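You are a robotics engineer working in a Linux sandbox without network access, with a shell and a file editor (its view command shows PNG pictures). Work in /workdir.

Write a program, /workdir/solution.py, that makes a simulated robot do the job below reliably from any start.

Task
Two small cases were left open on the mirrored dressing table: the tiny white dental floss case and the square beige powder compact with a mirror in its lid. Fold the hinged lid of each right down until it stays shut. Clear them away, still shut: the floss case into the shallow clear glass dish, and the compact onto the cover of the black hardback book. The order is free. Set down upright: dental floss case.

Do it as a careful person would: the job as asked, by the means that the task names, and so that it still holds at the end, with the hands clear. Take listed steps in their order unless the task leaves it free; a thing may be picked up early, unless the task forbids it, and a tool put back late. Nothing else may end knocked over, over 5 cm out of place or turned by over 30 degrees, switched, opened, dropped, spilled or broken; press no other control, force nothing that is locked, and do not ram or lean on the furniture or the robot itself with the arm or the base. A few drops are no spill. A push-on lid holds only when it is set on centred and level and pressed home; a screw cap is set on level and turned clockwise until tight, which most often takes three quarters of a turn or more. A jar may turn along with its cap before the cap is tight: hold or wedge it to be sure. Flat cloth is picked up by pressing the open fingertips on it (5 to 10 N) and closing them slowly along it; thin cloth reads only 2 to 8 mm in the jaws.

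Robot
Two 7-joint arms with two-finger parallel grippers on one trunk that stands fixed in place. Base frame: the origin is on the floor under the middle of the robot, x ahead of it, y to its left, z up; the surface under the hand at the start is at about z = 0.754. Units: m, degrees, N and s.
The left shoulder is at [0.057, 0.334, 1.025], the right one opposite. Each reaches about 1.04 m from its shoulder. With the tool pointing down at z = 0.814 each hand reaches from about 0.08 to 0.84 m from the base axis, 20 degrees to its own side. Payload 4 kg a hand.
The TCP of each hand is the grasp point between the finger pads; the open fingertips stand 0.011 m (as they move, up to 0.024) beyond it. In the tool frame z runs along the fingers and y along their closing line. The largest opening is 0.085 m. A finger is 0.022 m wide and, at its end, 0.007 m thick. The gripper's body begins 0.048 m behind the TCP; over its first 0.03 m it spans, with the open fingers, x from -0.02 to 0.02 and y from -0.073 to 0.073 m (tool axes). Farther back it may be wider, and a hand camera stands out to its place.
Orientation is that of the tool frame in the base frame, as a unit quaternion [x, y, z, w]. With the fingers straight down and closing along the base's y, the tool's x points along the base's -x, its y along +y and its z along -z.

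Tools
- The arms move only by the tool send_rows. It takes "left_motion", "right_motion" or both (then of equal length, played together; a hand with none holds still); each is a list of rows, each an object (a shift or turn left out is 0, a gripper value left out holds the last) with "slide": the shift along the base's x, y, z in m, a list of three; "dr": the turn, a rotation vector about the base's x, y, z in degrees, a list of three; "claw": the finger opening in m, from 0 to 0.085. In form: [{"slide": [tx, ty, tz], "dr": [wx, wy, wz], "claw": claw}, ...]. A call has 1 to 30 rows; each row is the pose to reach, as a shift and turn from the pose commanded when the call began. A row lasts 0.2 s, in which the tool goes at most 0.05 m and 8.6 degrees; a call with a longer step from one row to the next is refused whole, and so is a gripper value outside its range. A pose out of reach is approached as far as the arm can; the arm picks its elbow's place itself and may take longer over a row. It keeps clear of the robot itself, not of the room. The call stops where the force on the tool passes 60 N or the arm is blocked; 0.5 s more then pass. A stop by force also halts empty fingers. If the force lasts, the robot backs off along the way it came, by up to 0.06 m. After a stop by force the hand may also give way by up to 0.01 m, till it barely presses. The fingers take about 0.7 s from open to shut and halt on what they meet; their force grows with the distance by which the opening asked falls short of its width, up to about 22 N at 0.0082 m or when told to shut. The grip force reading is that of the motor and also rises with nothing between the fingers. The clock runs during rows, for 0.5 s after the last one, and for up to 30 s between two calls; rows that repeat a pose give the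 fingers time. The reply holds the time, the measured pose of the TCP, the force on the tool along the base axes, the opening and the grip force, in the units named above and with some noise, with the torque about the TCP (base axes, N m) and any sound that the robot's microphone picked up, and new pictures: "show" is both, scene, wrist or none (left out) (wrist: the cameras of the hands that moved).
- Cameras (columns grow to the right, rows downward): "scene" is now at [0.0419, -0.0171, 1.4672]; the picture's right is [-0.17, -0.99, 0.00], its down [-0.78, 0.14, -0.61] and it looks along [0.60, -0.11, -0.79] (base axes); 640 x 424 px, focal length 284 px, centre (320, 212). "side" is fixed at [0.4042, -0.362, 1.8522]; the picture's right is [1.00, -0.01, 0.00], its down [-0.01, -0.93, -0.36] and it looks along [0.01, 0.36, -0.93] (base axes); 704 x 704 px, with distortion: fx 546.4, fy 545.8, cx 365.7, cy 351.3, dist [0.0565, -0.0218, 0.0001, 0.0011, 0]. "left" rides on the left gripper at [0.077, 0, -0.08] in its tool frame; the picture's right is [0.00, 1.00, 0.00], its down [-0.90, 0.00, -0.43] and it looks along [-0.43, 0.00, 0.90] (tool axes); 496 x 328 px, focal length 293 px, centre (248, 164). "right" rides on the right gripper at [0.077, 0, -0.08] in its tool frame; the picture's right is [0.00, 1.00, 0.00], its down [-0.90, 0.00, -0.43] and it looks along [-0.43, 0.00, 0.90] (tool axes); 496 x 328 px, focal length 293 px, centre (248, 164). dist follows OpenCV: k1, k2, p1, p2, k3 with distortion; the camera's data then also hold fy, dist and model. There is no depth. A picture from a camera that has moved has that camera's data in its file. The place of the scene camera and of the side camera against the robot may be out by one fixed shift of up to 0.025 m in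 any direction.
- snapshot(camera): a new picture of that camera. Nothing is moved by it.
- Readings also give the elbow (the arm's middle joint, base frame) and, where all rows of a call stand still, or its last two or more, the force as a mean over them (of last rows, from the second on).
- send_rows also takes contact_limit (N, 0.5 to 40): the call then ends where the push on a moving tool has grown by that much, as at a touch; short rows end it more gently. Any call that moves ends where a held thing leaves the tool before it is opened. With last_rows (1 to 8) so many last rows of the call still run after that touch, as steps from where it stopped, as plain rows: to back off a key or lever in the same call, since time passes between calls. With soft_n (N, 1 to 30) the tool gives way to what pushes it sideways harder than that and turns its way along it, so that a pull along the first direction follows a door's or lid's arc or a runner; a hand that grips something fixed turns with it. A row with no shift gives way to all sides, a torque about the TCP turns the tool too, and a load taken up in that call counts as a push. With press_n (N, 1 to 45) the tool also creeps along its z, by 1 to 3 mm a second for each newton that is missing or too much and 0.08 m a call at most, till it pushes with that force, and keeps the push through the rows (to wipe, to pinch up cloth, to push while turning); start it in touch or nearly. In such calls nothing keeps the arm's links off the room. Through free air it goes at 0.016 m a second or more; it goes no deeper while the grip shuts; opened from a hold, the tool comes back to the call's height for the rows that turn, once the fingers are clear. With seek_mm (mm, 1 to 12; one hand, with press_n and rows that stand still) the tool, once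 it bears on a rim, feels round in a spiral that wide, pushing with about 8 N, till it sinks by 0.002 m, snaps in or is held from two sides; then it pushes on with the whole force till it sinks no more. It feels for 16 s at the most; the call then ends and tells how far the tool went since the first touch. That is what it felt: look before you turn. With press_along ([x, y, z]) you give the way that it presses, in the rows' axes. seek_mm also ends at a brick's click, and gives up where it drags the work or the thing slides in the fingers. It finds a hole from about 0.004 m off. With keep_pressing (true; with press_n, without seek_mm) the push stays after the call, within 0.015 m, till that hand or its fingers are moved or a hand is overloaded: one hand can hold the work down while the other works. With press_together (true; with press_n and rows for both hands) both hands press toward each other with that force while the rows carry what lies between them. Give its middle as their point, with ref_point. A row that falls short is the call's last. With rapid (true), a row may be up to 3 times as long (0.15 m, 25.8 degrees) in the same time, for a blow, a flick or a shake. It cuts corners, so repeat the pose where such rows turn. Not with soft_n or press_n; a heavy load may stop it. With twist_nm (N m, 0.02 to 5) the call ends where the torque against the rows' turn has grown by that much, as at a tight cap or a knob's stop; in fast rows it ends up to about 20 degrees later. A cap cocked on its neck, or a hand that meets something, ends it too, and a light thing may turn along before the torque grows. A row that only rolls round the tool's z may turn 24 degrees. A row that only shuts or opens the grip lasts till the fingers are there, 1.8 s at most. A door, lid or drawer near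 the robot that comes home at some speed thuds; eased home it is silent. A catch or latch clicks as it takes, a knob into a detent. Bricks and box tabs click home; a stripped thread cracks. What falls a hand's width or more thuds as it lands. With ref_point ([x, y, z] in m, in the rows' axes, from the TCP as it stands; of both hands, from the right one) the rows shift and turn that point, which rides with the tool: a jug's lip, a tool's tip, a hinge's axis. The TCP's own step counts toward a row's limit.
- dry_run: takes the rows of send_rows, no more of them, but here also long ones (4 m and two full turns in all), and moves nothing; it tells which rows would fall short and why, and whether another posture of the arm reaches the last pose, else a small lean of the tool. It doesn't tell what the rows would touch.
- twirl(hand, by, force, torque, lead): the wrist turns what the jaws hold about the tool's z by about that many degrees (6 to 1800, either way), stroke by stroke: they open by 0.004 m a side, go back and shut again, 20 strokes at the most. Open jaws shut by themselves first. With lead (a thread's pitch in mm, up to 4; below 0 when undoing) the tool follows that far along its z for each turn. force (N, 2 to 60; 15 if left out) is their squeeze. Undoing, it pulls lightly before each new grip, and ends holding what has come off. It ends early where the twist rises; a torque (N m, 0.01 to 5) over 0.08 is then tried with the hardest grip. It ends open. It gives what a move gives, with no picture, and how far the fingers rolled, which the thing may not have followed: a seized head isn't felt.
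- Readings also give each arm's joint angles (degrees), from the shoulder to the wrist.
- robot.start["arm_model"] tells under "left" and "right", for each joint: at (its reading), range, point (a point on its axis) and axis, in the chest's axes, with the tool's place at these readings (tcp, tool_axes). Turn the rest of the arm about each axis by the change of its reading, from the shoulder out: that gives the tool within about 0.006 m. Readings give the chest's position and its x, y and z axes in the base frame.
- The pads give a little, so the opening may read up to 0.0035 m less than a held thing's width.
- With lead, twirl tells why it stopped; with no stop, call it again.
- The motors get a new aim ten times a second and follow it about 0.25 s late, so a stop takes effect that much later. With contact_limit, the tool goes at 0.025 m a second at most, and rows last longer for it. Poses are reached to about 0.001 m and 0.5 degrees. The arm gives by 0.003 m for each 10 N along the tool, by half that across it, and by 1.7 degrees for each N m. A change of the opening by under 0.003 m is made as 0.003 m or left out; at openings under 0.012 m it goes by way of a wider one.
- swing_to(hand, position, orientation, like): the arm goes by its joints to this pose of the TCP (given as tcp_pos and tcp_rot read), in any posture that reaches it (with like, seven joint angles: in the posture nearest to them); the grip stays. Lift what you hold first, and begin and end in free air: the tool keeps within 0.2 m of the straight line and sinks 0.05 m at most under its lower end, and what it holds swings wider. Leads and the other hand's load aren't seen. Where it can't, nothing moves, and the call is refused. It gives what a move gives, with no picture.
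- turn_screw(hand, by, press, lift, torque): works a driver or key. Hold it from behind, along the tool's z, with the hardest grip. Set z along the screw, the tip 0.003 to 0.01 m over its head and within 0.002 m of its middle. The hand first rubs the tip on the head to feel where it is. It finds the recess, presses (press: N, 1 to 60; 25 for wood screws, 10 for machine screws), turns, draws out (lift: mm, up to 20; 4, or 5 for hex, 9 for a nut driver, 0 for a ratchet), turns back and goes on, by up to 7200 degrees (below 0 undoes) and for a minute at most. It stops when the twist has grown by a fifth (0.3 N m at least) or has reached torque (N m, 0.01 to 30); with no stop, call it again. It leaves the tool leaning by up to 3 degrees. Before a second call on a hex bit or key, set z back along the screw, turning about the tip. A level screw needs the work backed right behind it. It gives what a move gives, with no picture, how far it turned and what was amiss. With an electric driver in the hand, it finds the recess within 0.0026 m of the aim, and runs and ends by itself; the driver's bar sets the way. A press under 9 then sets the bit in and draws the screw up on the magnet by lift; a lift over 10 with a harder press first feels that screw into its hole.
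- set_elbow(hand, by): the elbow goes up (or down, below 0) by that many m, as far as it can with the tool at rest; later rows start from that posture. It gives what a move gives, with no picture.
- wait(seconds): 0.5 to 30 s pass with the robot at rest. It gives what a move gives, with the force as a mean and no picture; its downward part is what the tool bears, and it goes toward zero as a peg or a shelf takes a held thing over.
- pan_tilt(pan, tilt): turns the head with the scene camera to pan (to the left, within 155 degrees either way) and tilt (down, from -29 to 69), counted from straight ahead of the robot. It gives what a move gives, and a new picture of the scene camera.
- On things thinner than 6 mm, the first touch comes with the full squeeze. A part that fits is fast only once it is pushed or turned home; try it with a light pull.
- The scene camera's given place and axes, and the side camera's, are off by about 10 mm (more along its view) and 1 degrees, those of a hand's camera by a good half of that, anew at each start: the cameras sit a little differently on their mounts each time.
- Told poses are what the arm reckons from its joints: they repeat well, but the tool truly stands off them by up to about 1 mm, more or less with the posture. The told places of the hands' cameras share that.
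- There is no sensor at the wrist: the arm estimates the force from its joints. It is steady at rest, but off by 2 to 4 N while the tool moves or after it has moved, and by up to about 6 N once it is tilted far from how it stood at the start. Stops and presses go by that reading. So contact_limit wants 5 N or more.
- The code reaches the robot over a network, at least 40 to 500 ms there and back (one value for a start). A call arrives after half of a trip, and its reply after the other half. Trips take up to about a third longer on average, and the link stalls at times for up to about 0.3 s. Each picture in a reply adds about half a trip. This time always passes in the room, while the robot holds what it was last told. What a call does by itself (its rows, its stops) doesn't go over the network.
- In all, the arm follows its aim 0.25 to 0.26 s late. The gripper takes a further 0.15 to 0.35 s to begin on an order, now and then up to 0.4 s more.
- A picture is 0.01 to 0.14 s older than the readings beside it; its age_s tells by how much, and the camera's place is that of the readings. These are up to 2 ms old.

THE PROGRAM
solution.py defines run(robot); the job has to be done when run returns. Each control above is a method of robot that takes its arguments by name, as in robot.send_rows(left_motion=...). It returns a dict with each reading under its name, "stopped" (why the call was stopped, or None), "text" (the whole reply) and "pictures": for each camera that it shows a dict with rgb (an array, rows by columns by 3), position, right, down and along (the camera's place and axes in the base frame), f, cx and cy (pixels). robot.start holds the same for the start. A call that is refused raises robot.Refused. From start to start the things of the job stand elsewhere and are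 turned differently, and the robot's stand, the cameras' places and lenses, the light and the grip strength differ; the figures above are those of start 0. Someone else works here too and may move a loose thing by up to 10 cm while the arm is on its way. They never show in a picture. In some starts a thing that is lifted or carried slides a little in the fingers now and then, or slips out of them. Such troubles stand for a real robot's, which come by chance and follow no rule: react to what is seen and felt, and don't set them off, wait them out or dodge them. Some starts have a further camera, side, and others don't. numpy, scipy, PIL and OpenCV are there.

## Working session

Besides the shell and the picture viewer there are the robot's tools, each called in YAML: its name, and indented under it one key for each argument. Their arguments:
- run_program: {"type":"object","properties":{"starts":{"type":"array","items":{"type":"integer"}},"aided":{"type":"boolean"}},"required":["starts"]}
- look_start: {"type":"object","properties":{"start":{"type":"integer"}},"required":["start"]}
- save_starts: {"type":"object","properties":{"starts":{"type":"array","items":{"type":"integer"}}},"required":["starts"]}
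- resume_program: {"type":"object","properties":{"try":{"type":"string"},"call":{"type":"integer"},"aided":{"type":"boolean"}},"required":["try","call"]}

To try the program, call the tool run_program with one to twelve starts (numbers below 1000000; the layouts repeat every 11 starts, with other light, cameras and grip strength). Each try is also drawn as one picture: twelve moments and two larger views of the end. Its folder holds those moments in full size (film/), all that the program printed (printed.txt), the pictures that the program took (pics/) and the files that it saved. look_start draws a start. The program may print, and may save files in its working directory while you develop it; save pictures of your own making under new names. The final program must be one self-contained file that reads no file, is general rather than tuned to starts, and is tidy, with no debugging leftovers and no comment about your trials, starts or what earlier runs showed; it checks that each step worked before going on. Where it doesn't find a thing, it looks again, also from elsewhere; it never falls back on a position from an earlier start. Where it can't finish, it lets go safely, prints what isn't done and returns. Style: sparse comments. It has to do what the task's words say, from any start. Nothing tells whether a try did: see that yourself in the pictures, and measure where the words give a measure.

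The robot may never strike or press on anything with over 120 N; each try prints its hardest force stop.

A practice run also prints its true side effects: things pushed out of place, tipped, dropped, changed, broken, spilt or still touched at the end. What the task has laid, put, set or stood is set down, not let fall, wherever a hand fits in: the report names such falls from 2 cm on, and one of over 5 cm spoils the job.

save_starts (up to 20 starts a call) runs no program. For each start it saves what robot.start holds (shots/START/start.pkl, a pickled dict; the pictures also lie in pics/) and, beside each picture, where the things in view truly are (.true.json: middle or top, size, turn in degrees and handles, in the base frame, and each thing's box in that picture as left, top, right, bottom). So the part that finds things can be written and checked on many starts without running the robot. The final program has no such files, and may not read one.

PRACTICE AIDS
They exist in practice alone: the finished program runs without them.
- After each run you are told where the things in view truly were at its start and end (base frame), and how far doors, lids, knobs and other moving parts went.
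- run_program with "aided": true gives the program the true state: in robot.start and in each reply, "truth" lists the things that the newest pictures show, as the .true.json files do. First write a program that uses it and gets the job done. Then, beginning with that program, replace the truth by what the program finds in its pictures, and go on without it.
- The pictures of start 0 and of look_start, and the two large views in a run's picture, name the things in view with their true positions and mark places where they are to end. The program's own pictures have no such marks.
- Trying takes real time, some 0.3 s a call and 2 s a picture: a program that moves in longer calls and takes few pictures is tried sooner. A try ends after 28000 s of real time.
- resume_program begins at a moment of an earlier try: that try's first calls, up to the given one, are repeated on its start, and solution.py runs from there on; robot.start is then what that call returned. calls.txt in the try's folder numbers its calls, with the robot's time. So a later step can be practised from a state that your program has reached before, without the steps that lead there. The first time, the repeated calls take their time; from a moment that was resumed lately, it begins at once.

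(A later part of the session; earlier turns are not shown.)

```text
truly, at the start (base frame, m): floss case lid middle [0.528, -0.087, 0.781], turned to 100.7 degrees (shut 0.0, open 115.0); powder compact lid middle [0.518, 0.378, 0.845], turned to 100.0 degrees (shut 0.0, open 125.0); dental floss case middle [0.527, -0.104, 0.767], turned -4.0 degrees; crystal dish middle [0.498, -0.436, 0.816], turned -178.0 degrees; powder compact middle [0.49, 0.346, 0.805], turned -131.0 degrees; black hardback book middle [0.737, 0.389, 0.878], turned 180.0 degrees; bottle cap middle [0.586, 0.33, 0.932], turned -150.0 degrees; splash mask bottle middle [0.586, 0.33, 0.867], turned -150.0 degrees; jar lid middle [0.616, 0.368, 0.829], turned -90.0 degrees; small glass jar middle [0.616, 0.368, 0.816], turned -90.0 degrees; book cover middle [0.738, 0.389, 0.886], turned to -0.0 degrees (shut 0.0, open 175.0); green hardback book middle [0.736, 0.403, 0.852], turned -180.0 degrees; torn-off sachet strip middle [0.557, -0.064, 0.754], its own corners [[0.604, -0.044, 0.754], [0.499, -0.062, 0.754], [0.497, -0.085, 0.754], [0.62, -0.063, 0.754]], 100% lying open; gold bead bracelet middle [0.709, 0.223, 0.839], turned -140.0 degrees; beige paperback book middle [0.737, 0.404, 0.825], turned 179.0 degrees; jar lid middle [0.565, 0.59, 0.839], turned -90.0 degrees
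truly, at the end (base frame, m): floss case lid middle [0.497, -0.436, 0.834], turned to -0.0 degrees (shut 0.0, open 115.0); powder compact lid middle [0.73, 0.404, 0.901], turned to -0.0 degrees (shut 0.0, open 125.0); dental floss case middle [0.497, -0.436, 0.818], turned -30.0 degrees; crystal dish middle [0.498, -0.436, 0.816], turned -178.0 degrees; powder compact middle [0.73, 0.404, 0.892], turned -165.0 degrees; black hardback book middle [0.737, 0.389, 0.878], turned 180.0 degrees; bottle cap middle [0.586, 0.33, 0.932], turned -150.0 degrees; splash mask bottle middle [0.586, 0.33, 0.867], turned -150.0 degrees; jar lid middle [0.616, 0.368, 0.829], turned -90.0 degrees; small glass jar middle [0.616, 0.368, 0.816], turned -90.0 degrees; book cover middle [0.738, 0.389, 0.886], turned to -0.0 degrees (shut 0.0, open 175.0); torn-off sachet strip middle [0.557, -0.064, 0.754], its own corners [[0.604, -0.044, 0.754], [0.499, -0.062, 0.754], [0.497, -0.085, 0.754], [0.62, -0.063, 0.754]], 100% lying open; jar lid middle [0.599, 0.16, 0.774], turned -90.0 degrees; jar lid middle [0.565, 0.59, 0.839], turned -90.0 degrees; gold bead bracelet middle [0.709, 0.223, 0.839], turned -140.0 degrees; gold beaded ring middle [0.69, 0.162, 0.837], turned 180.0 degrees
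truly, parts that move: floss case lid turns from 0 (shut) to 115 (open) degrees: 100.7 at the start, -0 to 101.1 on the way, -0 at the end; powder compact lid turns from 0 (shut) to 125 (open) degrees: 100 at the start, -0 to 100 on the way, -0 at the end; book cover turns from 0 (shut) to 175 (open) degrees: -0 at the start, -0 to -0 on the way, -0 at the end; dressing table top right drawer slides from 0 (shut) to 273 (open) mm: 0 at the start, 0 to 0 on the way, 0 at the end; dressing table wide drawer slides from 0 (shut) to 257 (open) mm: 0 at the start, 0 to 0 on the way, 0 at the end; dressing table second right drawer slides from 0 (shut) to 273 (open) mm: 0 at the start, 0 to 0 on the way, 0 at the end; jewelry box top drawer slides from 0 (shut) to 95 (open) mm: 0 at the start, 0 to 0 on the way, 0 at the end; dressing table top left drawer slides from 0 (shut) to 273 (open) mm: 0 at the start, 0 to 0 on the way, 0 at the end
The floss case is shut and in its place.
The powder compact is shut and in its place.

start 4407: the program ran to its end; ended at 348 s after 114 calls; force stops 0; side effects: none; picture: runs/029_start4407/film.png
truly, at the start (base frame, m): floss case lid middle [0.504, -0.165, 0.781], turned to 100.7 degrees (shut 0.0, open 115.0); powder compact lid middle [0.579, 0.285, 0.845], turned to 100.0 degrees (shut 0.0, open 125.0); dental floss case middle [0.516, -0.177, 0.767], turned 44.0 degrees; crystal dish middle [0.504, -0.557, 0.816], turned -105.0 degrees; powder compact middle [0.537, 0.293, 0.805], turned 169.0 degrees; black hardback book middle [0.786, 0.339, 0.878], turned 180.0 degrees; bottle cap middle [0.635, 0.28, 0.932], turned -150.0 degrees; splash mask bottle middle [0.635, 0.28, 0.867], turned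 -150.0 degrees; torn-off sachet strip middle [0.607, -0.114, 0.754], its own corners [[0.654, -0.094, 0.754], [0.549, -0.112, 0.754], [0.547, -0.135, 0.754], [0.67, -0.113, 0.754]], 100% lying open; used backing paper middle [0.594, 0.001, 0.763], its own corners [[0.531, 0.043, 0.764], [0.545, 0.045, 0.764], [0.583, -0.051, 0.765], [0.568, -0.053, 0.761]], 58% lying open; jar lid middle [0.666, 0.318, 0.829], turned -90.0 degrees; torn mask sachet middle [0.57, 0.005, 0.758], its own corners [[0.64, -0.06, 0.757], [0.644, 0.065, 0.757], [0.503, 0.069, 0.76], [0.497, -0.055, 0.759]], 100% lying open; flower stopper middle [0.741, 0.016, 0.851], turned -128.0 degrees; small glass jar middle [0.666, 0.318, 0.816], turned -90.0 degrees; wooden incense holder middle [0.712, -0.247, 0.763], turned -177.0 degrees; perfume bottle middle [0.744, 0.017, 0.795], turned -128.0 degrees
truly, at the end (base frame, m): floss case lid middle [0.505, -0.557, 0.834], turned to -0.0 degrees (shut 0.0, open 115.0); powder compact lid middle [0.779, 0.353, 0.901], turned to -0.0 degrees (shut 0.0, open 125.0); dental floss case middle [0.505, -0.557, 0.818], turned 150.0 degrees; crystal dish middle [0.504, -0.557, 0.816], turned -105.0 degrees; powder compact middle [0.78, 0.354, 0.892], turned -165.0 degrees; black hardback book middle [0.787, 0.339, 0.878], turned 180.0 degrees; bottle cap middle [0.635, 0.28, 0.932], turned -150.0 degrees; splash mask bottle middle [0.635, 0.28, 0.867], turned -150.0 degrees; jar lid middle [0.666, 0.318, 0.829], turned -90.0 degrees; small glass jar middle [0.666, 0.318, 0.816], turned -90.0 degrees; bamboo stirrer middle [0.491, 0.56, 0.803], turned 3.0 degrees; jar lid middle [0.615, 0.54, 0.839], turned -90.0 degrees; torn-off sachet strip middle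 [0.607, -0.114, 0.754], its own corners [[0.654, -0.094, 0.754], [0.549, -0.112, 0.754], [0.547, -0.135, 0.754], [0.67, -0.113, 0.754]], 100% lying open; clay mask jar middle [0.615, 0.54, 0.821], turned -90.0 degrees; mask brush middle [0.48, 0.615, 0.804], turned -4.0 degrees; book cover middle [0.788, 0.339, 0.886], turned to -0.0 degrees (shut 0.0, open 175.0)
truly, parts that move: floss case lid turns from 0 (shut) to 115 (open) degrees: 100.7 at the start, -0 to 101.6 on the way, -0 at the end; powder compact lid turns from 0 (shut) to 125 (open) degrees: 100 at the start, -0 to 100 on the way, -0 at the end; book cover turns from 0 (shut) to 175 (open) degrees: -0 at the start, -0 to -0 on the way, -0 at the end; dressing table top right drawer slides from 0 (shut) to 273 (open) mm: 0 at the start, 0 to 0 on the way, 0 at the end; dressing table wide drawer slides from 0 (shut) to 257 (open) mm: 0 at the start, 0 to 0 on the way, 0 at the end; dressing table second right drawer slides from 0 (shut) to 273 (open) mm: 0 at the start, 0 to 0 on the way, 0 at the end; jewelry box top drawer slides from 0 (shut) to 95 (open) mm: 0 at the start, 0 to 0 on the way, 0 at the end; dressing table top left drawer slides from 0 (shut) to 273 (open) mm: 0 at the start, 0 to 0 on the way, 0 at the end
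The floss case is shut and in its place.
The powder compact is shut and in its place.

start 4408: the program ran to its end; ended at 336 s after 112 calls; force stops 0; side effects: none; picture: runs/029_start4408/film.png
truly, at the start (base frame, m): floss case lid middle [0.543, -0.13, 0.781], turned to 100.7 degrees (shut 0.0, open 115.0); powder compact lid middle [0.569, 0.299, 0.845], turned to 100.0 degrees (shut 0.0, open 125.0); dental floss case middle [0.542, -0.147, 0.767], turned -3.0 degrees; crystal dish middle [0.501, -0.45, 0.816], turned -91.0 degrees; powder compact middle [0.545, 0.334, 0.805], turned 124.0 degrees; black hardback book middle [0.787, 0.389, 0.878], turned 180.0 degrees; bottle cap middle [0.636, 0.33, 0.932], turned -150.0 degrees; splash mask bottle middle [0.636, 0.33, 0.867], turned -150.0 degrees; jar lid middle [0.666, 0.368, 0.829], turned -90.0 degrees; small glass jar middle [0.666, 0.368, 0.816], turned -90.0 degrees; jar lid middle [0.649, 0.16, 0.774], turned -90.0 degrees; gold beaded ring middle [0.74, 0.162, 0.837], turned 180.0 degrees; gold bead bracelet middle [0.759, 0.223, 0.839], turned -140.0 degrees; black jar middle [0.649, 0.16, 0.766], turned -90.0 degrees; purple stone middle [0.792, 0.167, 0.888], turned -156.0 degrees; torn-off sachet strip middle [0.607, -0.064, 0.754], its own corners [[0.654, -0.044, 0.754], [0.549, -0.062, 0.754], [0.547, -0.085, 0.754], [0.67, -0.063, 0.754]], 100% lying open
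truly, at the end (base frame, m): floss case lid middle [0.502, -0.451, 0.834], turned to -0.0 degrees (shut 0.0, open 115.0); powder compact lid middle [0.78, 0.402, 0.901], turned to -0.0 degrees (shut 0.0, open 125.0); dental floss case middle [0.502, -0.451, 0.818], turned -30.0 degrees; crystal dish middle [0.501, -0.45, 0.816], turned -91.0 degrees; powder compact middle [0.78, 0.401, 0.892], turned 105.0 degrees; black hardback book middle [0.787, 0.389, 0.878], turned 180.0 degrees; bottle cap middle [0.636, 0.33, 0.932], turned -150.0 degrees; splash mask bottle middle [0.636, 0.33, 0.867], turned -150.0 degrees; jar lid middle [0.666, 0.368, 0.829], turned -90.0 degrees; small glass jar middle [0.666, 0.368, 0.816], turned -90.0 degrees; torn-off sachet strip middle [0.607, -0.064, 0.754], its own corners [[0.654, -0.044, 0.754], [0.549, -0.062, 0.754], [0.547, -0.085, 0.754], [0.67, -0.063, 0.754]], 100% lying open; jar lid middle [0.615, 0.59, 0.839], turned -90.0 degrees; bamboo stirrer middle [0.491, 0.61, 0.803], turned 3.0 degrees; jar lid middle [0.649, 0.16, 0.774], turned -90.0 degrees; book cover middle [0.788, 0.389, 0.886], turned to -0.0 degrees (shut 0.0, open 175.0); black jar middle [0.649, 0.16, 0.766], turned -90.0 degrees
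truly, parts that move: floss case lid turns from 0 (shut) to 115 (open) degrees: 100.7 at the start, -0 to 100.8 on the way, -0 at the end; powder compact lid turns from 0 (shut) to 125 (open) degrees: 100 at the start, -0 to 100 on the way, -0 at the end; book cover turns from 0 (shut) to 175 (open) degrees: -0 at the start, -0 to -0 on the way, -0 at the end; dressing table wide drawer slides from 0 (shut) to 257 (open) mm: 0 at the start, 0 to 0 on the way, 0 at the end; dressing table top right drawer slides from 0 (shut) to 273 (open) mm: 0 at the start, 0 to 0 on the way, 0 at the end; dressing table second right drawer slides from 0 (shut) to 273 (open) mm: 0 at the start, 0 to 0 on the way, 0 at the end; jewelry box top drawer slides from 0 (shut) to 95 (open) mm: 0 at the start, 0 to 0 on the way, 0 at the end; dressing table top left drawer slides from 0 (shut) to 273 (open) mm: 0 at the start, 0 to 0 on the way, 0 at the end
The floss case is shut and in its place.
The powder compact is shut and in its place.

start 4409: the program ran to its end; ended at 309 s after 112 calls; force stops 0; side effects: none; picture: runs/029_start4409/film.png
truly, at the start (base frame, m): floss case lid middle [0.477, -0.286, 0.781], turned to 100.7 degrees (shut 0.0, open 115.0); powder compact lid middle [0.48, 0.22, 0.845], turned to 100.0 degrees (shut 0.0, open 125.0); dental floss case middle [0.494, -0.285, 0.767], turned 94.0 degrees; crystal dish middle [0.496, -0.521, 0.816], turned 1.0 degrees; powder compact middle [0.465, 0.26, 0.805], turned 111.0 degrees; black hardback book middle [0.736, 0.339, 0.878], turned 180.0 degrees; bottle cap middle [0.585, 0.28, 0.932], turned -150.0 degrees; splash mask bottle middle [0.585, 0.28, 0.867], turned -150.0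 degrees; jar lid middle [0.616, 0.318, 0.829], turned -90.0 degrees; small glass jar middle [0.616, 0.318, 0.816], turned -90.0 degrees; gold bead bracelet middle [0.709, 0.173, 0.839], turned -140.0 degrees; jar lid middle [0.599, 0.11, 0.774], turned -90.0 degrees; gold beaded ring middle [0.69, 0.112, 0.837], turned 180.0 degrees; purple stone middle [0.742, 0.117, 0.888], turned -156.0 degrees; book cover middle [0.738, 0.339, 0.886], turned to -0.0 degrees (shut 0.0, open 175.0); black jar middle [0.599, 0.11, 0.766], turned -90.0 degrees
truly, at the end (base frame, m): floss case lid middle [0.493, -0.521, 0.834], turned to -0.0 degrees (shut 0.0, open 115.0); powder compact lid middle [0.73, 0.354, 0.901], turned to -0.0 degrees (shut 0.0, open 125.0); dental floss case middle [0.493, -0.521, 0.818], turned 150.0 degrees; crystal dish middle [0.496, -0.521, 0.816], turned 1.0 degrees; powder compact middle [0.73, 0.354, 0.892], turned 15.0 degrees; black hardback book middle [0.737, 0.339, 0.878], turned 180.0 degrees; bottle cap middle [0.585, 0.28, 0.932], turned -150.0 degrees; splash mask bottle middle [0.585, 0.28, 0.867], turned -150.0 degrees; jar lid middle [0.616, 0.318, 0.829], turned -90.0 degrees; small glass jar middle [0.616, 0.318, 0.816], turned -90.0 degrees; jar lid middle [0.565, 0.54, 0.839], turned -90.0 degrees; bamboo stirrer middle [0.441, 0.56, 0.803], turned 3.0 degrees; torn-off sachet strip middle [0.557, -0.114, 0.754], its own corners [[0.604, -0.094, 0.754], [0.499, -0.112, 0.754], [0.497, -0.135, 0.754], [0.62, -0.113, 0.754]], 100% lying open; book cover middle [0.738, 0.339, 0.886], turned to -0.0 degrees (shut 0.0, open 175.0); clay mask jar middle [0.565, 0.54, 0.821], turned -90.0 degrees; green hardback book middle [0.736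, 0.353, 0.852], turned -180.0 degrees
truly, parts that move: floss case lid turns from 0 (shut) to 115 (open) degrees: 100.7 at the start, -0 to 100.8 on the way, -0 at the end; powder compact lid turns from 0 (shut) to 125 (open) degrees: 100 at the start, -0 to 100 on the way, -0 at the end; book cover turns from 0 (shut) to 175 (open) degrees: -0 at the start, -0 to -0 on the way, -0 at the end; jewelry box top drawer slides from 0 (shut) to 95 (open) mm: 0 at the start, 0 to 0 on the way, 0 at the end; dressing table top right drawer slides from 0 (shut) to 273 (open) mm: 0 at the start, 0 to 0 on the way, 0 at the end; dressing table wide drawer slides from 0 (shut) to 257 (open) mm: 0 at the start, 0 to 0 on the way, 0 at the end; dressing table second right drawer slides from 0 (shut) to 273 (open) mm: 0 at the start, 0 to 0 on the way, 0 at the end; dressing table top left drawer slides from 0 (shut) to 273 (open) mm: 0 at the start, 0 to 0 on the way, 0 at the end
The floss case is shut and in its place.
The powder compact is shut and in its place.

start 4410: the program ran to its end; ended at 343 s after 112 calls; force stops 0; side effects: none; picture: runs/029_start4410/film.png
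truly, at the start (base frame, m): floss case lid middle [0.521, -0.164, 0.781], turned to 100.7 degrees (shut 0.0, open 115.0); powder compact lid middle [0.504, 0.394, 0.845], turned to 100.0 degrees (shut 0.0, open 125.0); dental floss case middle [0.504, -0.167, 0.767], turned -80.0 degrees; crystal dish middle [0.489, -0.455, 0.816], turned 28.0 degrees; powder compact middle [0.473, 0.365, 0.805], turned -137.0 degrees; black hardback book middle [0.736, 0.339, 0.878], turned 180.0 degrees; bottle cap middle [0.585, 0.28, 0.932], turned -150.0 degrees; splash mask bottle middle [0.585, 0.28, 0.867], turned -150.0 degrees; jar lid middle [0.616, 0.318, 0.829], turned -90.0 degrees; small glass jar middle [0.616, 0.318, 0.816], turned -90.0 degrees; book cover middle [0.738, 0.339, 0.886], turned to -0.0 degrees (shut 0.0, open 175.0); jar lid middle [0.565, 0.54, 0.839], turned -90.0 degrees; torn-off sachet strip middle [0.557, -0.114, 0.754], its own corners [[0.604, -0.094, 0.754], [0.499, -0.112, 0.754], [0.497, -0.135, 0.754], [0.62, -0.113, 0.754]], 100% lying open; green hardback book middle [0.736, 0.353, 0.852], turned -180.0 degrees; gold bead bracelet middle [0.709, 0.173, 0.839], turned -140.0 degrees; jar lid middle [0.599, 0.11, 0.774], turned -90.0 degrees
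truly, at the end (base frame, m): floss case lid middle [0.487, -0.455, 0.834], turned to -0.0 degrees (shut 0.0, open 115.0); powder compact lid middle [0.729, 0.353, 0.901], turned to -0.0 degrees (shut 0.0, open 125.0); dental floss case middle [0.487, -0.455, 0.818], turned -30.0 degrees; crystal dish middle [0.489, -0.455, 0.816], turned 28.0 degrees; powder compact middle [0.73, 0.353, 0.892], turned -165.0 degrees; black hardback book middle [0.737, 0.339, 0.878], turned 180.0 degrees; bottle cap middle [0.585, 0.28, 0.932], turned -150.0 degrees; splash mask bottle middle [0.585, 0.28, 0.867], turned -150.0 degrees; jar lid middle [0.616, 0.318, 0.829], turned -90.0 degrees; small glass jar middle [0.616, 0.318, 0.816], turned -90.0 degrees; jar lid middle [0.565, 0.54, 0.839], turned -90.0 degrees; bamboo stirrer middle [0.441, 0.56, 0.803], turned 3.0 degrees; torn-off sachet strip middle [0.557, -0.114, 0.754], its own corners [[0.604, -0.094, 0.754], [0.499, -0.112, 0.754], [0.497, -0.135, 0.754], [0.62, -0.113, 0.754]], 100% lying open; book cover middle [0.738, 0.339, 0.886], turned to -0.0 degrees (shut 0.0, open 175.0); clay mask jar middle [0.565, 0.54, 0.821], turned -90.0 degrees; green hardback book middle [0.736, 0.353, 0.852], turned -180.0 degrees
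truly, parts that move: floss case lid turns from 0 (shut) to 115 (open) degrees: 100.7 at the start, -0 to 103.9 on the way, -0 at the end; powder compact lid turns from 0 (shut) to 125 (open) degrees: 100 at the start, -0 to 100 on the way, -0 at the end; book cover turns from 0 (shut) to 175 (open) degrees: -0 at the start, -0 to -0 on the way, -0 at the end; dressing table top right drawer slides from 0 (shut) to 273 (open) mm: 0 at the start, 0 to 0 on the way, 0 at the end; dressing table wide drawer slides from 0 (shut) to 257 (open) mm: 0 at the start, 0 to 0 on the way, 0 at the end; dressing table second right drawer slides from 0 (shut) to 273 (open) mm: 0 at the start, 0 to 0 on the way, 0 at the end; jewelry box top drawer slides from 0 (shut) to 95 (open) mm: 0 at the start, 0 to 0 on the way, 0 at the end; dressing table top left drawer slides from 0 (shut) to 273 (open) mm: 0 at the start, 0 to 0 on the way, 0 at the end
The floss case is shut and in its place.
The powder compact is shut and in its place.
```

```bash
cd /workdir && cmp main.py solution.py && echo same && for d in runs/029_*; do echo $d $(ls $d/pics | grep -c right.png) $(ls $d/pics | grep -c left.png) $(wc -l < $d/calls.txt); cat $d/printed.txt | head -20; done; cat sheet2.py; wc -l solution.py
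```

```text
same
runs/029_start4400 34 28 112
The floss case is shut and in its place.
The powder compact is shut and in its place.
runs/029_start4401 33 28 110
The floss case is shut and in its place.
The powder compact is shut and in its place.
runs/029_start4402 34 28 113
The floss case is shut and in its place.
The powder compact is shut and in its place.
runs/029_start4403 34 40 132
The floss case is shut and in its place.
The powder compact is shut and in its place.
runs/029_start4404 54 28 137
The floss case is shut and in its place.
The powder compact is shut and in its place.
runs/029_start4405 34 28 112
The floss case is shut and in its place.
The powder compact is shut and in its place.
runs/029_start4406 34 27 113
The floss case is shut and in its place.
The powder compact is shut and in its place.
runs/029_start4407 34 28 114
The floss case is shut and in its place.
The powder compact is shut and in its place.
runs/029_start4408 34 28 112
The floss case is shut and in its place.
The powder compact is shut and in its place.
runs/029_start4409 33 28 112
The floss case is shut and in its place.
The powder compact is shut and in its place.
runs/029_start4410 33 28 112
The floss case is shut and in its place.
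The powder compact is shut and in its place.
import sys,glob,cv2,numpy as np,os
run,side,a,b=sys.argv[1],sys.argv[2],int(sys.argv[3]),int(sys.argv[4])
fs=[f for f in sorted(glob.glob(f'runs/{run}/pics/*_{side}.png')) if a<=int(os.path.basename(f)[:3])<=b]
ims=[]
for f in fs:
    im=cv2.resize(cv2.imread(f),(310,205),interpolation=cv2.INTER_AREA)
    cv2.putText(im,os.path.basename(f)[:3],(3,16),0,0.55,(0,255,255),2); ims.append(im)
while len(ims)%5: ims.append(np.zeros_like(ims[0]))
cv2.imwrite(sys.argv[5],np.vstack([np.hstack(ims[i:i+5]) for i in range(0,len(ims),5)]))
936 solution.py
```

```bash
cd /workdir && cat solution.py | head -420
```

```text
"""Shuts the floss case and the powder compact, and clears them into the dish and onto the book."""
from collections import namedtuple
from functools import lru_cache
from itertools import product

import cv2
import numpy as np
from scipy.ndimage import maximum_filter1d
from scipy.optimize import least_squares
from scipy.spatial.transform import Rotation as Rot

UP = np.array([0.0, 0.0, 1.0])
LEVEL = Rot.identity()
DOWN = Rot.from_quat([0, 1, 0, 0])
CAMERA_AT, CAMERA_WAY = np.array([0.077, 0, -0.08]), np.array([-0.43, 0, 0.9])
WIDE = 0.085
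FALLEN, SHUT, AJAR = -1, 0, 20
LID_ANGLES = tuple(range(0, 121, 10))


class Setback(Exception):
    """A step did not turn out as planned."""


class NoRoom(Setback):
    """The hand would touch something else."""


def spin(heading):
    return Rot.from_euler("z", heading, degrees=True)


def tilt(angle):
    return Rot.from_euler("y", angle, degrees=True)


def aim(yaw, pitch=0.0):
    return spin(yaw) * tilt(pitch) * DOWN


def yaw_of(turn):
    x, y, _ = turn.apply([0, 1, 0])
    return np.degrees(np.arctan2(-x, y))


def wrap(angle, period=360):
    return (angle + period / 2) % period - period / 2


def tip_length(opening):
    return np.interp(opening, [0, 0.015, 0.034, 0.05, 0.068, WIDE], [0.0237, 0.024, 0.0229, 0.0207, 0.0166, 0.0107])


def hand_boxes(opening):
    """Boxes (two corners, tool frame) round the hand; the first four are the fingers."""
    gap, knuckle = opening / 2, 0.064 + 0.11 * opening
    finger = [((-0.011, gap, -0.015), (0.011, gap + 0.009, tip_length(opening))), ((-0.016, gap, -0.04), (0.016, gap + 0.028, -0.012))]
    body = [((-0.02, -knuckle, -0.09), (0.02, knuckle, -0.04)), ((-0.04, -0.04, -0.25), (0.04, 0.04, -0.078)),
            ((0.04, -0.02, -0.14), (0.097, 0.02, -0.06))]
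    return np.sort(np.vstack([finger, np.array(finger) * [1, -1, 1], body]), axis=1)


# Pictures

class View:
    """A hand camera's picture; `mount` is that camera's shared shift and turn error."""

    def __init__(self, pic, mount, screens=()):
        self.rgb = np.ascontiguousarray(pic["rgb"])
        self.told_at = np.array(pic["position"], float)
        self.told_axes = np.array([pic["right"], pic["down"], pic["along"]], float).T
        self.f = np.array([pic["f"], pic.get("fy", pic["f"])], float)
        self.c = np.array([pic["cx"], pic["cy"]], float) - 0.5
        if "dist" in pic:
            k = np.array([[self.f[0], 0, self.c[0]], [0, self.f[1], self.c[1]], [0, 0, 1]])
            self.rgb = cv2.undistort(self.rgb, k, np.array(pic["dist"], float))
        self.mount, self.screens, self.cache = mount, screens, {}

    def pose(self, mount=None):
        m = self.mount if mount is None else mount
        return self.told_at + self.told_axes @ m[:3], self.told_axes @ cv2.Rodrigues(m[3:])[0]

    def project(self, points):
        at, axes = self.pose()
        q = (points - at) @ axes
        return q[..., :2] / np.maximum(q[..., 2:], 1e-3) * self.f + self.c

    def rays(self, pixels, mount):
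        d = np.column_stack([(pixels - self.c) / self.f, np.ones(len(pixels))])
        return d / np.linalg.norm(d, axis=1, keepdims=True) @ self.pose(mount)[1].T

    def clear(self):
        """1 where neither the fingers nor what they hold is in the way."""
        mask = np.ones(self.rgb.shape[:2], np.float32)
        for corners in self.screens:
            cv2.fillConvexPoly(mask, cv2.convexHull(np.clip(self.project(corners), -5000, 5000).astype(np.int32)), 0)
        return cv2.erode(mask, np.ones((7, 7), np.uint8))

    def edges(self, blur):
        """Edge direction as a doubled angle, of length 1 on any clear edge, and the clear mask."""
        if "edges" not in self.cache:
            img = cv2.GaussianBlur(self.rgb.astype(np.float32), (0, 0), 0.7)
            gx, gy = cv2.Scharr(img, -1, 1, 0) / 32, cv2.Scharr(img, -1, 0, 1) / 32
            xx, yy, xy = (gx * gx).sum(2), (gy * gy).sum(2), (gx * gy).sum(2)
            peak = cv2.dilate(xx + yy, np.ones((3, 3), np.uint8)) + np.median(xx + yy) + 10
            self.cache["edges"] = np.dstack([(yy - xx) / peak, -2 * xy / peak, np.ones_like(xx)]) * self.clear()[..., None]
        if blur not in self.cache:
            self.cache[blur] = cv2.GaussianBlur(self.cache["edges"], (0, 0), blur) if blur else self.cache["edges"]
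        return self.cache[blur]

    def features(self):
        """SIFT features, taken from the picture as it would look from straight above."""
        if "sift" not in self.cache:
            middle = self.told_at + self.told_axes[:, 2] * 0.3 / -self.told_axes[2, 2]
            steps = np.arange(-0.33, 0.33, 0.001)
            plane = middle + np.stack([*np.meshgrid(steps, steps), np.zeros((len(steps),) * 2)], -1)
            uv = self.project(plane).astype(np.float32)
            grey = cv2.createCLAHE(2.0, (4, 4)).apply(cv2.cvtColor(self.rgb, cv2.COLOR_RGB2GRAY))
            flat = cv2.remap(grey, uv[..., 0], uv[..., 1], cv2.INTER_CUBIC, borderMode=cv2.BORDER_REPLICATE)
            inside = ((uv > 5) & (uv < np.array(grey.shape[::-1]) - 6)).all(-1).astype(np.uint8)
            sift = cv2.SIFT_create(contrastThreshold=0.025, enable_precise_upscale=True)
            found = sorted({(k.pt, k.size, k.octave) for k in sift.detect(flat, inside)})
            keys, looks = sift.compute(flat, [cv2.KeyPoint(*pt, size, 0, 0, octave) for pt, size, octave in found])
            offsets = np.array([(*k.pt, 0) for k in keys]).reshape(-1, 3) * 0.001 + [steps[0], steps[0], 0]
            self.cache["sift"] = self.project(middle + offsets), looks
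        return self.cache["sift"]


def ray_gaps(pairs, mount):
    """By how many pixels the rays of matched features miss each other."""
    gaps = []
    for a, b, pa, pb in pairs:
        ra, rb = a.rays(pa, mount), b.rays(pb, mount)
        base = b.pose(mount)[0] - a.pose(mount)[0]
        na, nb = np.cross(base, ra), np.cross(base, rb)
        gaps.append(a.f[0] * (na * rb).sum(1) / np.sqrt((na ** 2 + nb ** 2).sum(1)))
    return np.concatenate(gaps)


def calibrate(views):
    """Fits the camera's mounting error to features seen from several turns of the wrist."""
    mount, pairs = views[0].mount, []
    for i, a in enumerate(views):
        for b in views[:i]:
            (ka, da), (kb, db) = a.features(), b.features()
            if min(len(ka), len(kb)) < 10 or np.linalg.norm(a.told_at - b.told_at) < 0.03:
                continue
            good = [m for m, n in cv2.BFMatcher().knnMatch(da, db, k=2) if m.distance < 0.75 * n.distance]
            if not good:
                continue
            pa, pb = ka[[m.queryIdx for m in good]], kb[[m.trainIdx for m in good]]
            keep = (np.abs(ray_gaps([(a, b, pa, pb)], mount)) < 20) & (np.linalg.norm(pa - pb, axis=1) > 3)
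            if keep.sum() >= 5:
                pairs.append((a, b, pa[keep], pb[keep]))
    if not pairs:
        return
    spread = np.array([0.005] * 3 + [0.01] * 3)

    def residuals(x, scale):
        gaps = ray_gaps(pairs, x * spread) / scale
        return np.concatenate([np.sign(gaps) * np.sqrt(np.log1p(gaps ** 2)), x])

    x = mount / spread
    for scale in (4.0, 1.5, 0.7):
        x = least_squares(residuals, x, max_nfev=15, args=(scale,)).x
    if (np.abs(ray_gaps(pairs, x * spread)) < 1).sum() >= 40:
        mount[:] = x * spread


# Finding things

# Rounds of a fit: the picture's blur, the share of the spread that is searched, and the number of trials.
ROUGH = ((2.0, 1, 300), (1.0, 0.4, 120), (1.0, 0.15, 60))
FINE = ((2.0, 1, 600), (2.0, 0.45, 280), (1.0, 0.25, 240), (0, 0.12, 160), (0, 0.06, 80), (0, 0.03, 80))


class Shape:
    """The edges of boxes (turn, middle, size), circles (turn, middle, radius) and lines, as short strokes."""

    def __init__(self, step, boxes=(), circles=(), lines=()):
        self.step = step
        self.boxes = [(turn.as_matrix(), np.array(middle), np.array(size) / 2) for turn, middle, size in boxes]
        points, ways, lines = [], [], list(lines)
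        for (turn, middle, half), axis, signs in product(self.boxes, range(3), product((1.0, -1.0), repeat=2)):
            lines.append([middle + turn @ (np.insert(signs, axis, end) * half) for end in (-1, 1)])
        for a, b in np.array(lines):
            for t in np.linspace(0, 1, int(np.linalg.norm(b - a) / step) + 2)[1:-1]:
                points.append(a + t * (b - a))
                ways.append((b - a) / np.linalg.norm(b - a))
        for turn, middle, radius in circles:
            for a in np.linspace(0, 2 * np.pi, int(2 * np.pi * radius / step), endpoint=False):
                points.append(middle + turn.apply([radius * np.cos(a), radius * np.sin(a), 0]))
                ways.append(turn.apply([-np.sin(a), np.cos(a), 0]))
        self.points, self.ways = np.array(points, np.float32), np.array(ways, np.float32)

    def seen_from(self, eye):
        seen = np.ones(len(self.points), bool)
        for turn, middle, half in self.boxes:
            start, way = (self.points - middle) @ turn, (eye - self.points) @ turn + 1e-9
            a, b = (-half + 1e-4 - start) / way, (half - 1e-4 - start) / way
            seen &= np.maximum(np.minimum(a, b).max(1), 0) > np.maximum(a, b).min(1)
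        return seen


def match(views, shape, poses, blur=0):
    """For poses (x, y, z, heading): the share of the shape's edges that the views show, and their length."""
    turns, hits, clear, whole = spin(poses[:, 3]).as_matrix(), 0, 0, 0
    for view in views:
        at, axes = view.pose()
        seen = shape.seen_from((at - poses[0, :3]) @ turns[0])
        if not seen.any():
            continue
        to_camera = (turns.transpose(0, 2, 1) @ axes).astype(np.float32)
        q = shape.points[seen] @ to_camera + ((poses[:, None, :3] - at) @ axes).astype(np.float32)
        way, depth = shape.ways[seen] @ to_camera, np.maximum(q[..., 2], 0.01)
        x, y = q[..., 0] / depth, q[..., 1] / depth
        du, dv = way[..., 0] - x * way[..., 2], way[..., 1] - y * way[..., 2]
        (fx, fy), (cx, cy) = view.f.tolist(), view.c.tolist()
        edge = cv2.remap(view.edges(blur), x * fx + cx, y * fy + cy, cv2.INTER_LINEAR)
        length = np.sqrt(du * du + dv * dv + 1e-9)
        hits = hits + ((edge[..., 0] * (du * du - dv * dv) + edge[..., 1] * 2 * du * dv) / length).sum(1)
        clear, whole = clear + (edge[..., 2] * length).sum(1), whole + length.sum(1)
    counted = np.maximum(clear, 0.5 * whole)
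    return hits / counted, counted * shape.step / len(views)


class Thing(namedtuple("Thing", "kind state pose score length")):
    """A fitted thing. A case's state is its lid's angle, with the heading from hinge to clasp, or FALLEN, with that from foot to lid."""

    @property
    def at(self):
        return self.pose[:3]

    @property
    def evidence(self):
        return self.score ** 3 * self.length

    def point(self, local):
        return self.at + spin(self.pose[3]).apply(local)

    def recast(self, state, turn):
        """Another reading of the same sight, which leaves the most striking part where it is."""
        heading, anchor = self.pose[3] + turn, getattr(self.kind, "anchor", lambda _: np.zeros(3))
        return state, [*(self.point(anchor(self.state)) - spin(heading).apply(anchor(state))), heading]


def fit(views, kind, state, pose, spread, rounds=FINE):
    """Moves the shape within the spread until its edges lie on those of the pictures."""
    rng, best, shape = np.random.default_rng(0), np.array([pose], float), kind.shape(state)
    for blur, share, count in rounds:
        steps = rng.uniform(-1, 1, (len(best), count // len(best), 4)) * spread * share
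        poses = np.vstack([best, (best[:, None] + steps).reshape(-1, 4)])
        scores, lengths = match(views, shape, poses, blur)
        order = np.argsort(-scores)[:4]
        best = poses[order]
    return Thing(kind, state, best[0], scores[order[0]], lengths[order[0]])


def patches(views, tint, size, area, levels, count):
    """Where a level rectangle of this tint stands out in all views, as (x, y, z, heading)."""
    cell = min(size) / 6
    xs, ys = np.arange(*area[0], cell), np.arange(*area[1], cell)
    reach = int(np.hypot(*size) / 2 / cell) + 4
    grid = np.mgrid[-reach:reach + 1, -reach:reach + 1].transpose(1, 2, 0) * cell
    tints = [np.where(view.clear() > 0, tint(*cv2.split(view.rgb.astype(np.float32))), np.nan) for view in views]
    trials, maps = [], []
    for z in levels:
        plane = np.stack([*np.meshgrid(xs, ys, indexing="ij"), np.full((len(xs), len(ys)), z)], -1)
        layers = [cv2.remap(img, view.project(plane).astype(np.float32), None, cv2.INTER_LINEAR, borderValue=np.nan)
                  for view, img in zip(views, tints)]
        covered = np.isfinite(layers).sum(0) >= min(2, len(views))
        if not covered.any():
            continue
        common = np.fmin.reduce(layers)
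        common = np.nan_to_num(common, nan=np.nanmedian(common))
        for heading in range(0, 90 if size[0] == size[1] else 180, 15):
            local = grid @ spin(heading).as_matrix()[:2, :2]
            out = (np.abs(local) - np.array(size) / 2) / cell
            band = (out.max(-1) > 0.3) & (out.max(-1) < 2.5)
            parts = [out.max(-1) < 0] + [band & (out.argmax(-1) == k) & (local[..., k] * s > 0) for k in (0, 1) for s in (1, -1)]
            inside, *around = [cv2.filter2D(common, -1, part / part.sum()) for part in parts]
            maps.append(np.where(covered, inside - (np.mean(around, 0) + np.max(around, 0)) / 2, 0))
            trials.append((z, heading))
    found = []
    if maps:
        best, which = np.max(maps, 0), np.argmax(maps, 0)
        floor = 0.4 * best.max()
        while len(found) < count and best.max() > max(floor, 5):
            i, j = np.unravel_index(best.argmax(), best.shape)
            found.append(np.array([xs[i], ys[j], *trials[which[i, j]]]))
            best[max(i - 5, 0):i + 6, max(j - 5, 0):j + 6] = 0
    return found


def lid_frame(hinge, angle):
    return lambda offset, size: (tilt(-angle), hinge + tilt(-angle).apply(offset), size)


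class Floss:
    name, least, distance = "floss case", 0.27, 0.24
    hinge, height = np.array([-0.0075, 0, 0.0213]), 0.0344
    spread = np.array([0.005, 0.005, 0.008, 12])
    states, turns = (*LID_ANGLES, FALLEN), range(0, 360, 90)

    @staticmethod
    @lru_cache(None)
    def shape(angle):
        if angle == FALLEN:
            seam = [([x, -0.016, 0.0155], [x, 0.016, 0.0155]) for x in (0.0033, 0.0049)]
            return Shape(0.002, [(LEVEL, [0, 0, 0.00775], [0.0344, 0.0338, 0.0155])], lines=seam)
        if angle == SHUT:
            return Shape(0.002, [(LEVEL, [0, 0, 0.0172], [0.0155, 0.0338, 0.0344])])
        return Shape(0.002, [(LEVEL, [0, 0, 0.01065], [0.0155, 0.0335, 0.0213]), (LEVEL, [0, 0, 0.0247], [0.007, 0.0235, 0.0055]),
                             lid_frame(Floss.hinge, angle)([0.0075, 0, 0.0065], [0.0155, 0.034, 0.013])])

    @staticmethod
    def anchor(angle):
        return [0, 0, 0.009] if angle == FALLEN else Floss.hinge + tilt(-angle).apply([0.0075, 0, 0.0065])

    @staticmethod
    def guesses(views, area):
        def white(r, g, b):
            return np.clip(3 * b - 2 * g, 60, 255)

        for x, y, z, heading in patches(views, white, (0.014, 0.034), area, np.arange(0.775, 0.855, 0.014), 4):
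            yield SHUT, [x, y, z - Floss.height, heading]
            for (angle, ahead), way in product(((100, 0.0167), (50, 0.007)), (heading, heading + 180)):
                yield angle, [*([x, y, z] + spin(way).apply([ahead, 0, -Floss.height])), way]
        for x, y, z, heading in patches(views, white, (0.034, 0.034), area, np.arange(0.77, 0.83, 0.012), 3):
            for way in range(0, 360, 90):
                yield FALLEN, [x, y, z - 0.0155, heading + way]
                yield 50, [x, y, z - 0.025, heading + way]


class Compact:
    name, least, distance = "powder compact", 0.27, 0.29
    hinge, height = np.array([-0.034, 0, 0.011]), 0.0166
    spread = np.array([0.01, 0.01, 0.01, 14])
    states, turns = LID_ANGLES, range(0, 360, 90)

    @staticmethod
    @lru_cache(None)
    def shape(angle):
        if angle == SHUT:
            return Shape(0.004, [(LEVEL, [0, 0, 0.0083], [0.0675, 0.0675, 0.014])])
        lid = lid_frame(Compact.hinge, angle)
        return Shape(0.004, [(LEVEL, [0, 0, 0.0055], [0.0675, 0.0675, 0.008]), lid([0.034, 0, 0.0028], [0.0675, 0.0675, 0.0038])],
                     [(LEVEL, [0, 0, 0.0115], 0.0267), lid([0.034, 0, 0], 0.0277)])

    @staticmethod
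    def guesses(views, area):
        def beige(r, g, b):
            return np.clip(4 * r - 2 * g - b, 60, 400)

        for level in np.arange(0.77, 0.92, 0.014):
            for (x, y, z, _), heading in product(patches(views, beige, (0.07, 0.07), area, (level,), 2), np.arange(0, 90, 22.5)):
                yield SHUT, [x, y, z - Compact.height, heading]
                for way in Compact.turns:
                    yield 100, [x, y, z - Compact.hinge[2], heading + way]


class Dish:
    name, least, distance = "glass dish", 0.12, 0.26
    spread = np.array([0.005, 0.005, 0.012, 0])
    states = turns = (0,)

    @staticmethod
    @lru_cache(None)
    def shape(_):
        return Shape(0.005, circles=[(LEVEL, [0, 0, 0.001], 0.024), (LEVEL, [0, 0, -0.001], 0.028), (LEVEL, [0, 0, 0.03], 0.044)])

    @staticmethod
    def guesses(views, area):
        places = np.array(list(product(np.arange(*area[0], 0.003), np.arange(*area[1], 0.003), (0.76, 0.78, 0.8, 0.82), (0,))))
        scores = np.concatenate([match(views, Dish.shape(0), part, 1.5)[0] for part in np.array_split(places, len(places) // 4000 + 1)])
        for _ in range(5):
            best = places[scores.argmax()]
            scores[np.linalg.norm(places[:, :2] - best[:2], axis=1) < 0.012] = -1
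            yield 0, best


class Book:
    name, least, distance = "black book", 0.25, 0.31
    size = (0.139, 0.2)
    spread = np.array([0.02, 0.02, 0.02, 10])
    states = turns = (0,)

    @staticmethod
    @lru_cache(None)
    def shape(_):
        return Shape(0.006, [(LEVEL, [0, 0, -0.006], [*Book.size, 0.012])])

    @staticmethod
    def guesses(views, area):
        def black(r, g, b):
            return np.clip(r + b - 3 * g, -100, 0)

        for pose, z in product(patches(views, black, Book.size, area, (0.87,), 1), (0.85, 0.87, 0.89)):
            yield 0, [*pose[:2], z, pose[3]]


class BottleCap:
    name, least = "bottle", 0.25
    spread = np.array([0.005, 0.005, 0.012, 0])
    states = turns = (0,)

    @staticmethod
    @lru_cache(None)
    def shape(_):
        return Shape(0.002, circles=[(LEVEL, [0, 0, 0], 0.0122)])

    @staticmethod
    def guesses(views, area):
        for z in np.arange(0.92, 0.98, 0.012):
            for pose in patches(views, lambda r, g, b: b - r, (0.022, 0.022), area, (z,), 2):
                yield 0, pose


class Step:
    """The edge of the raised part of the table that the dish stands on."""
```

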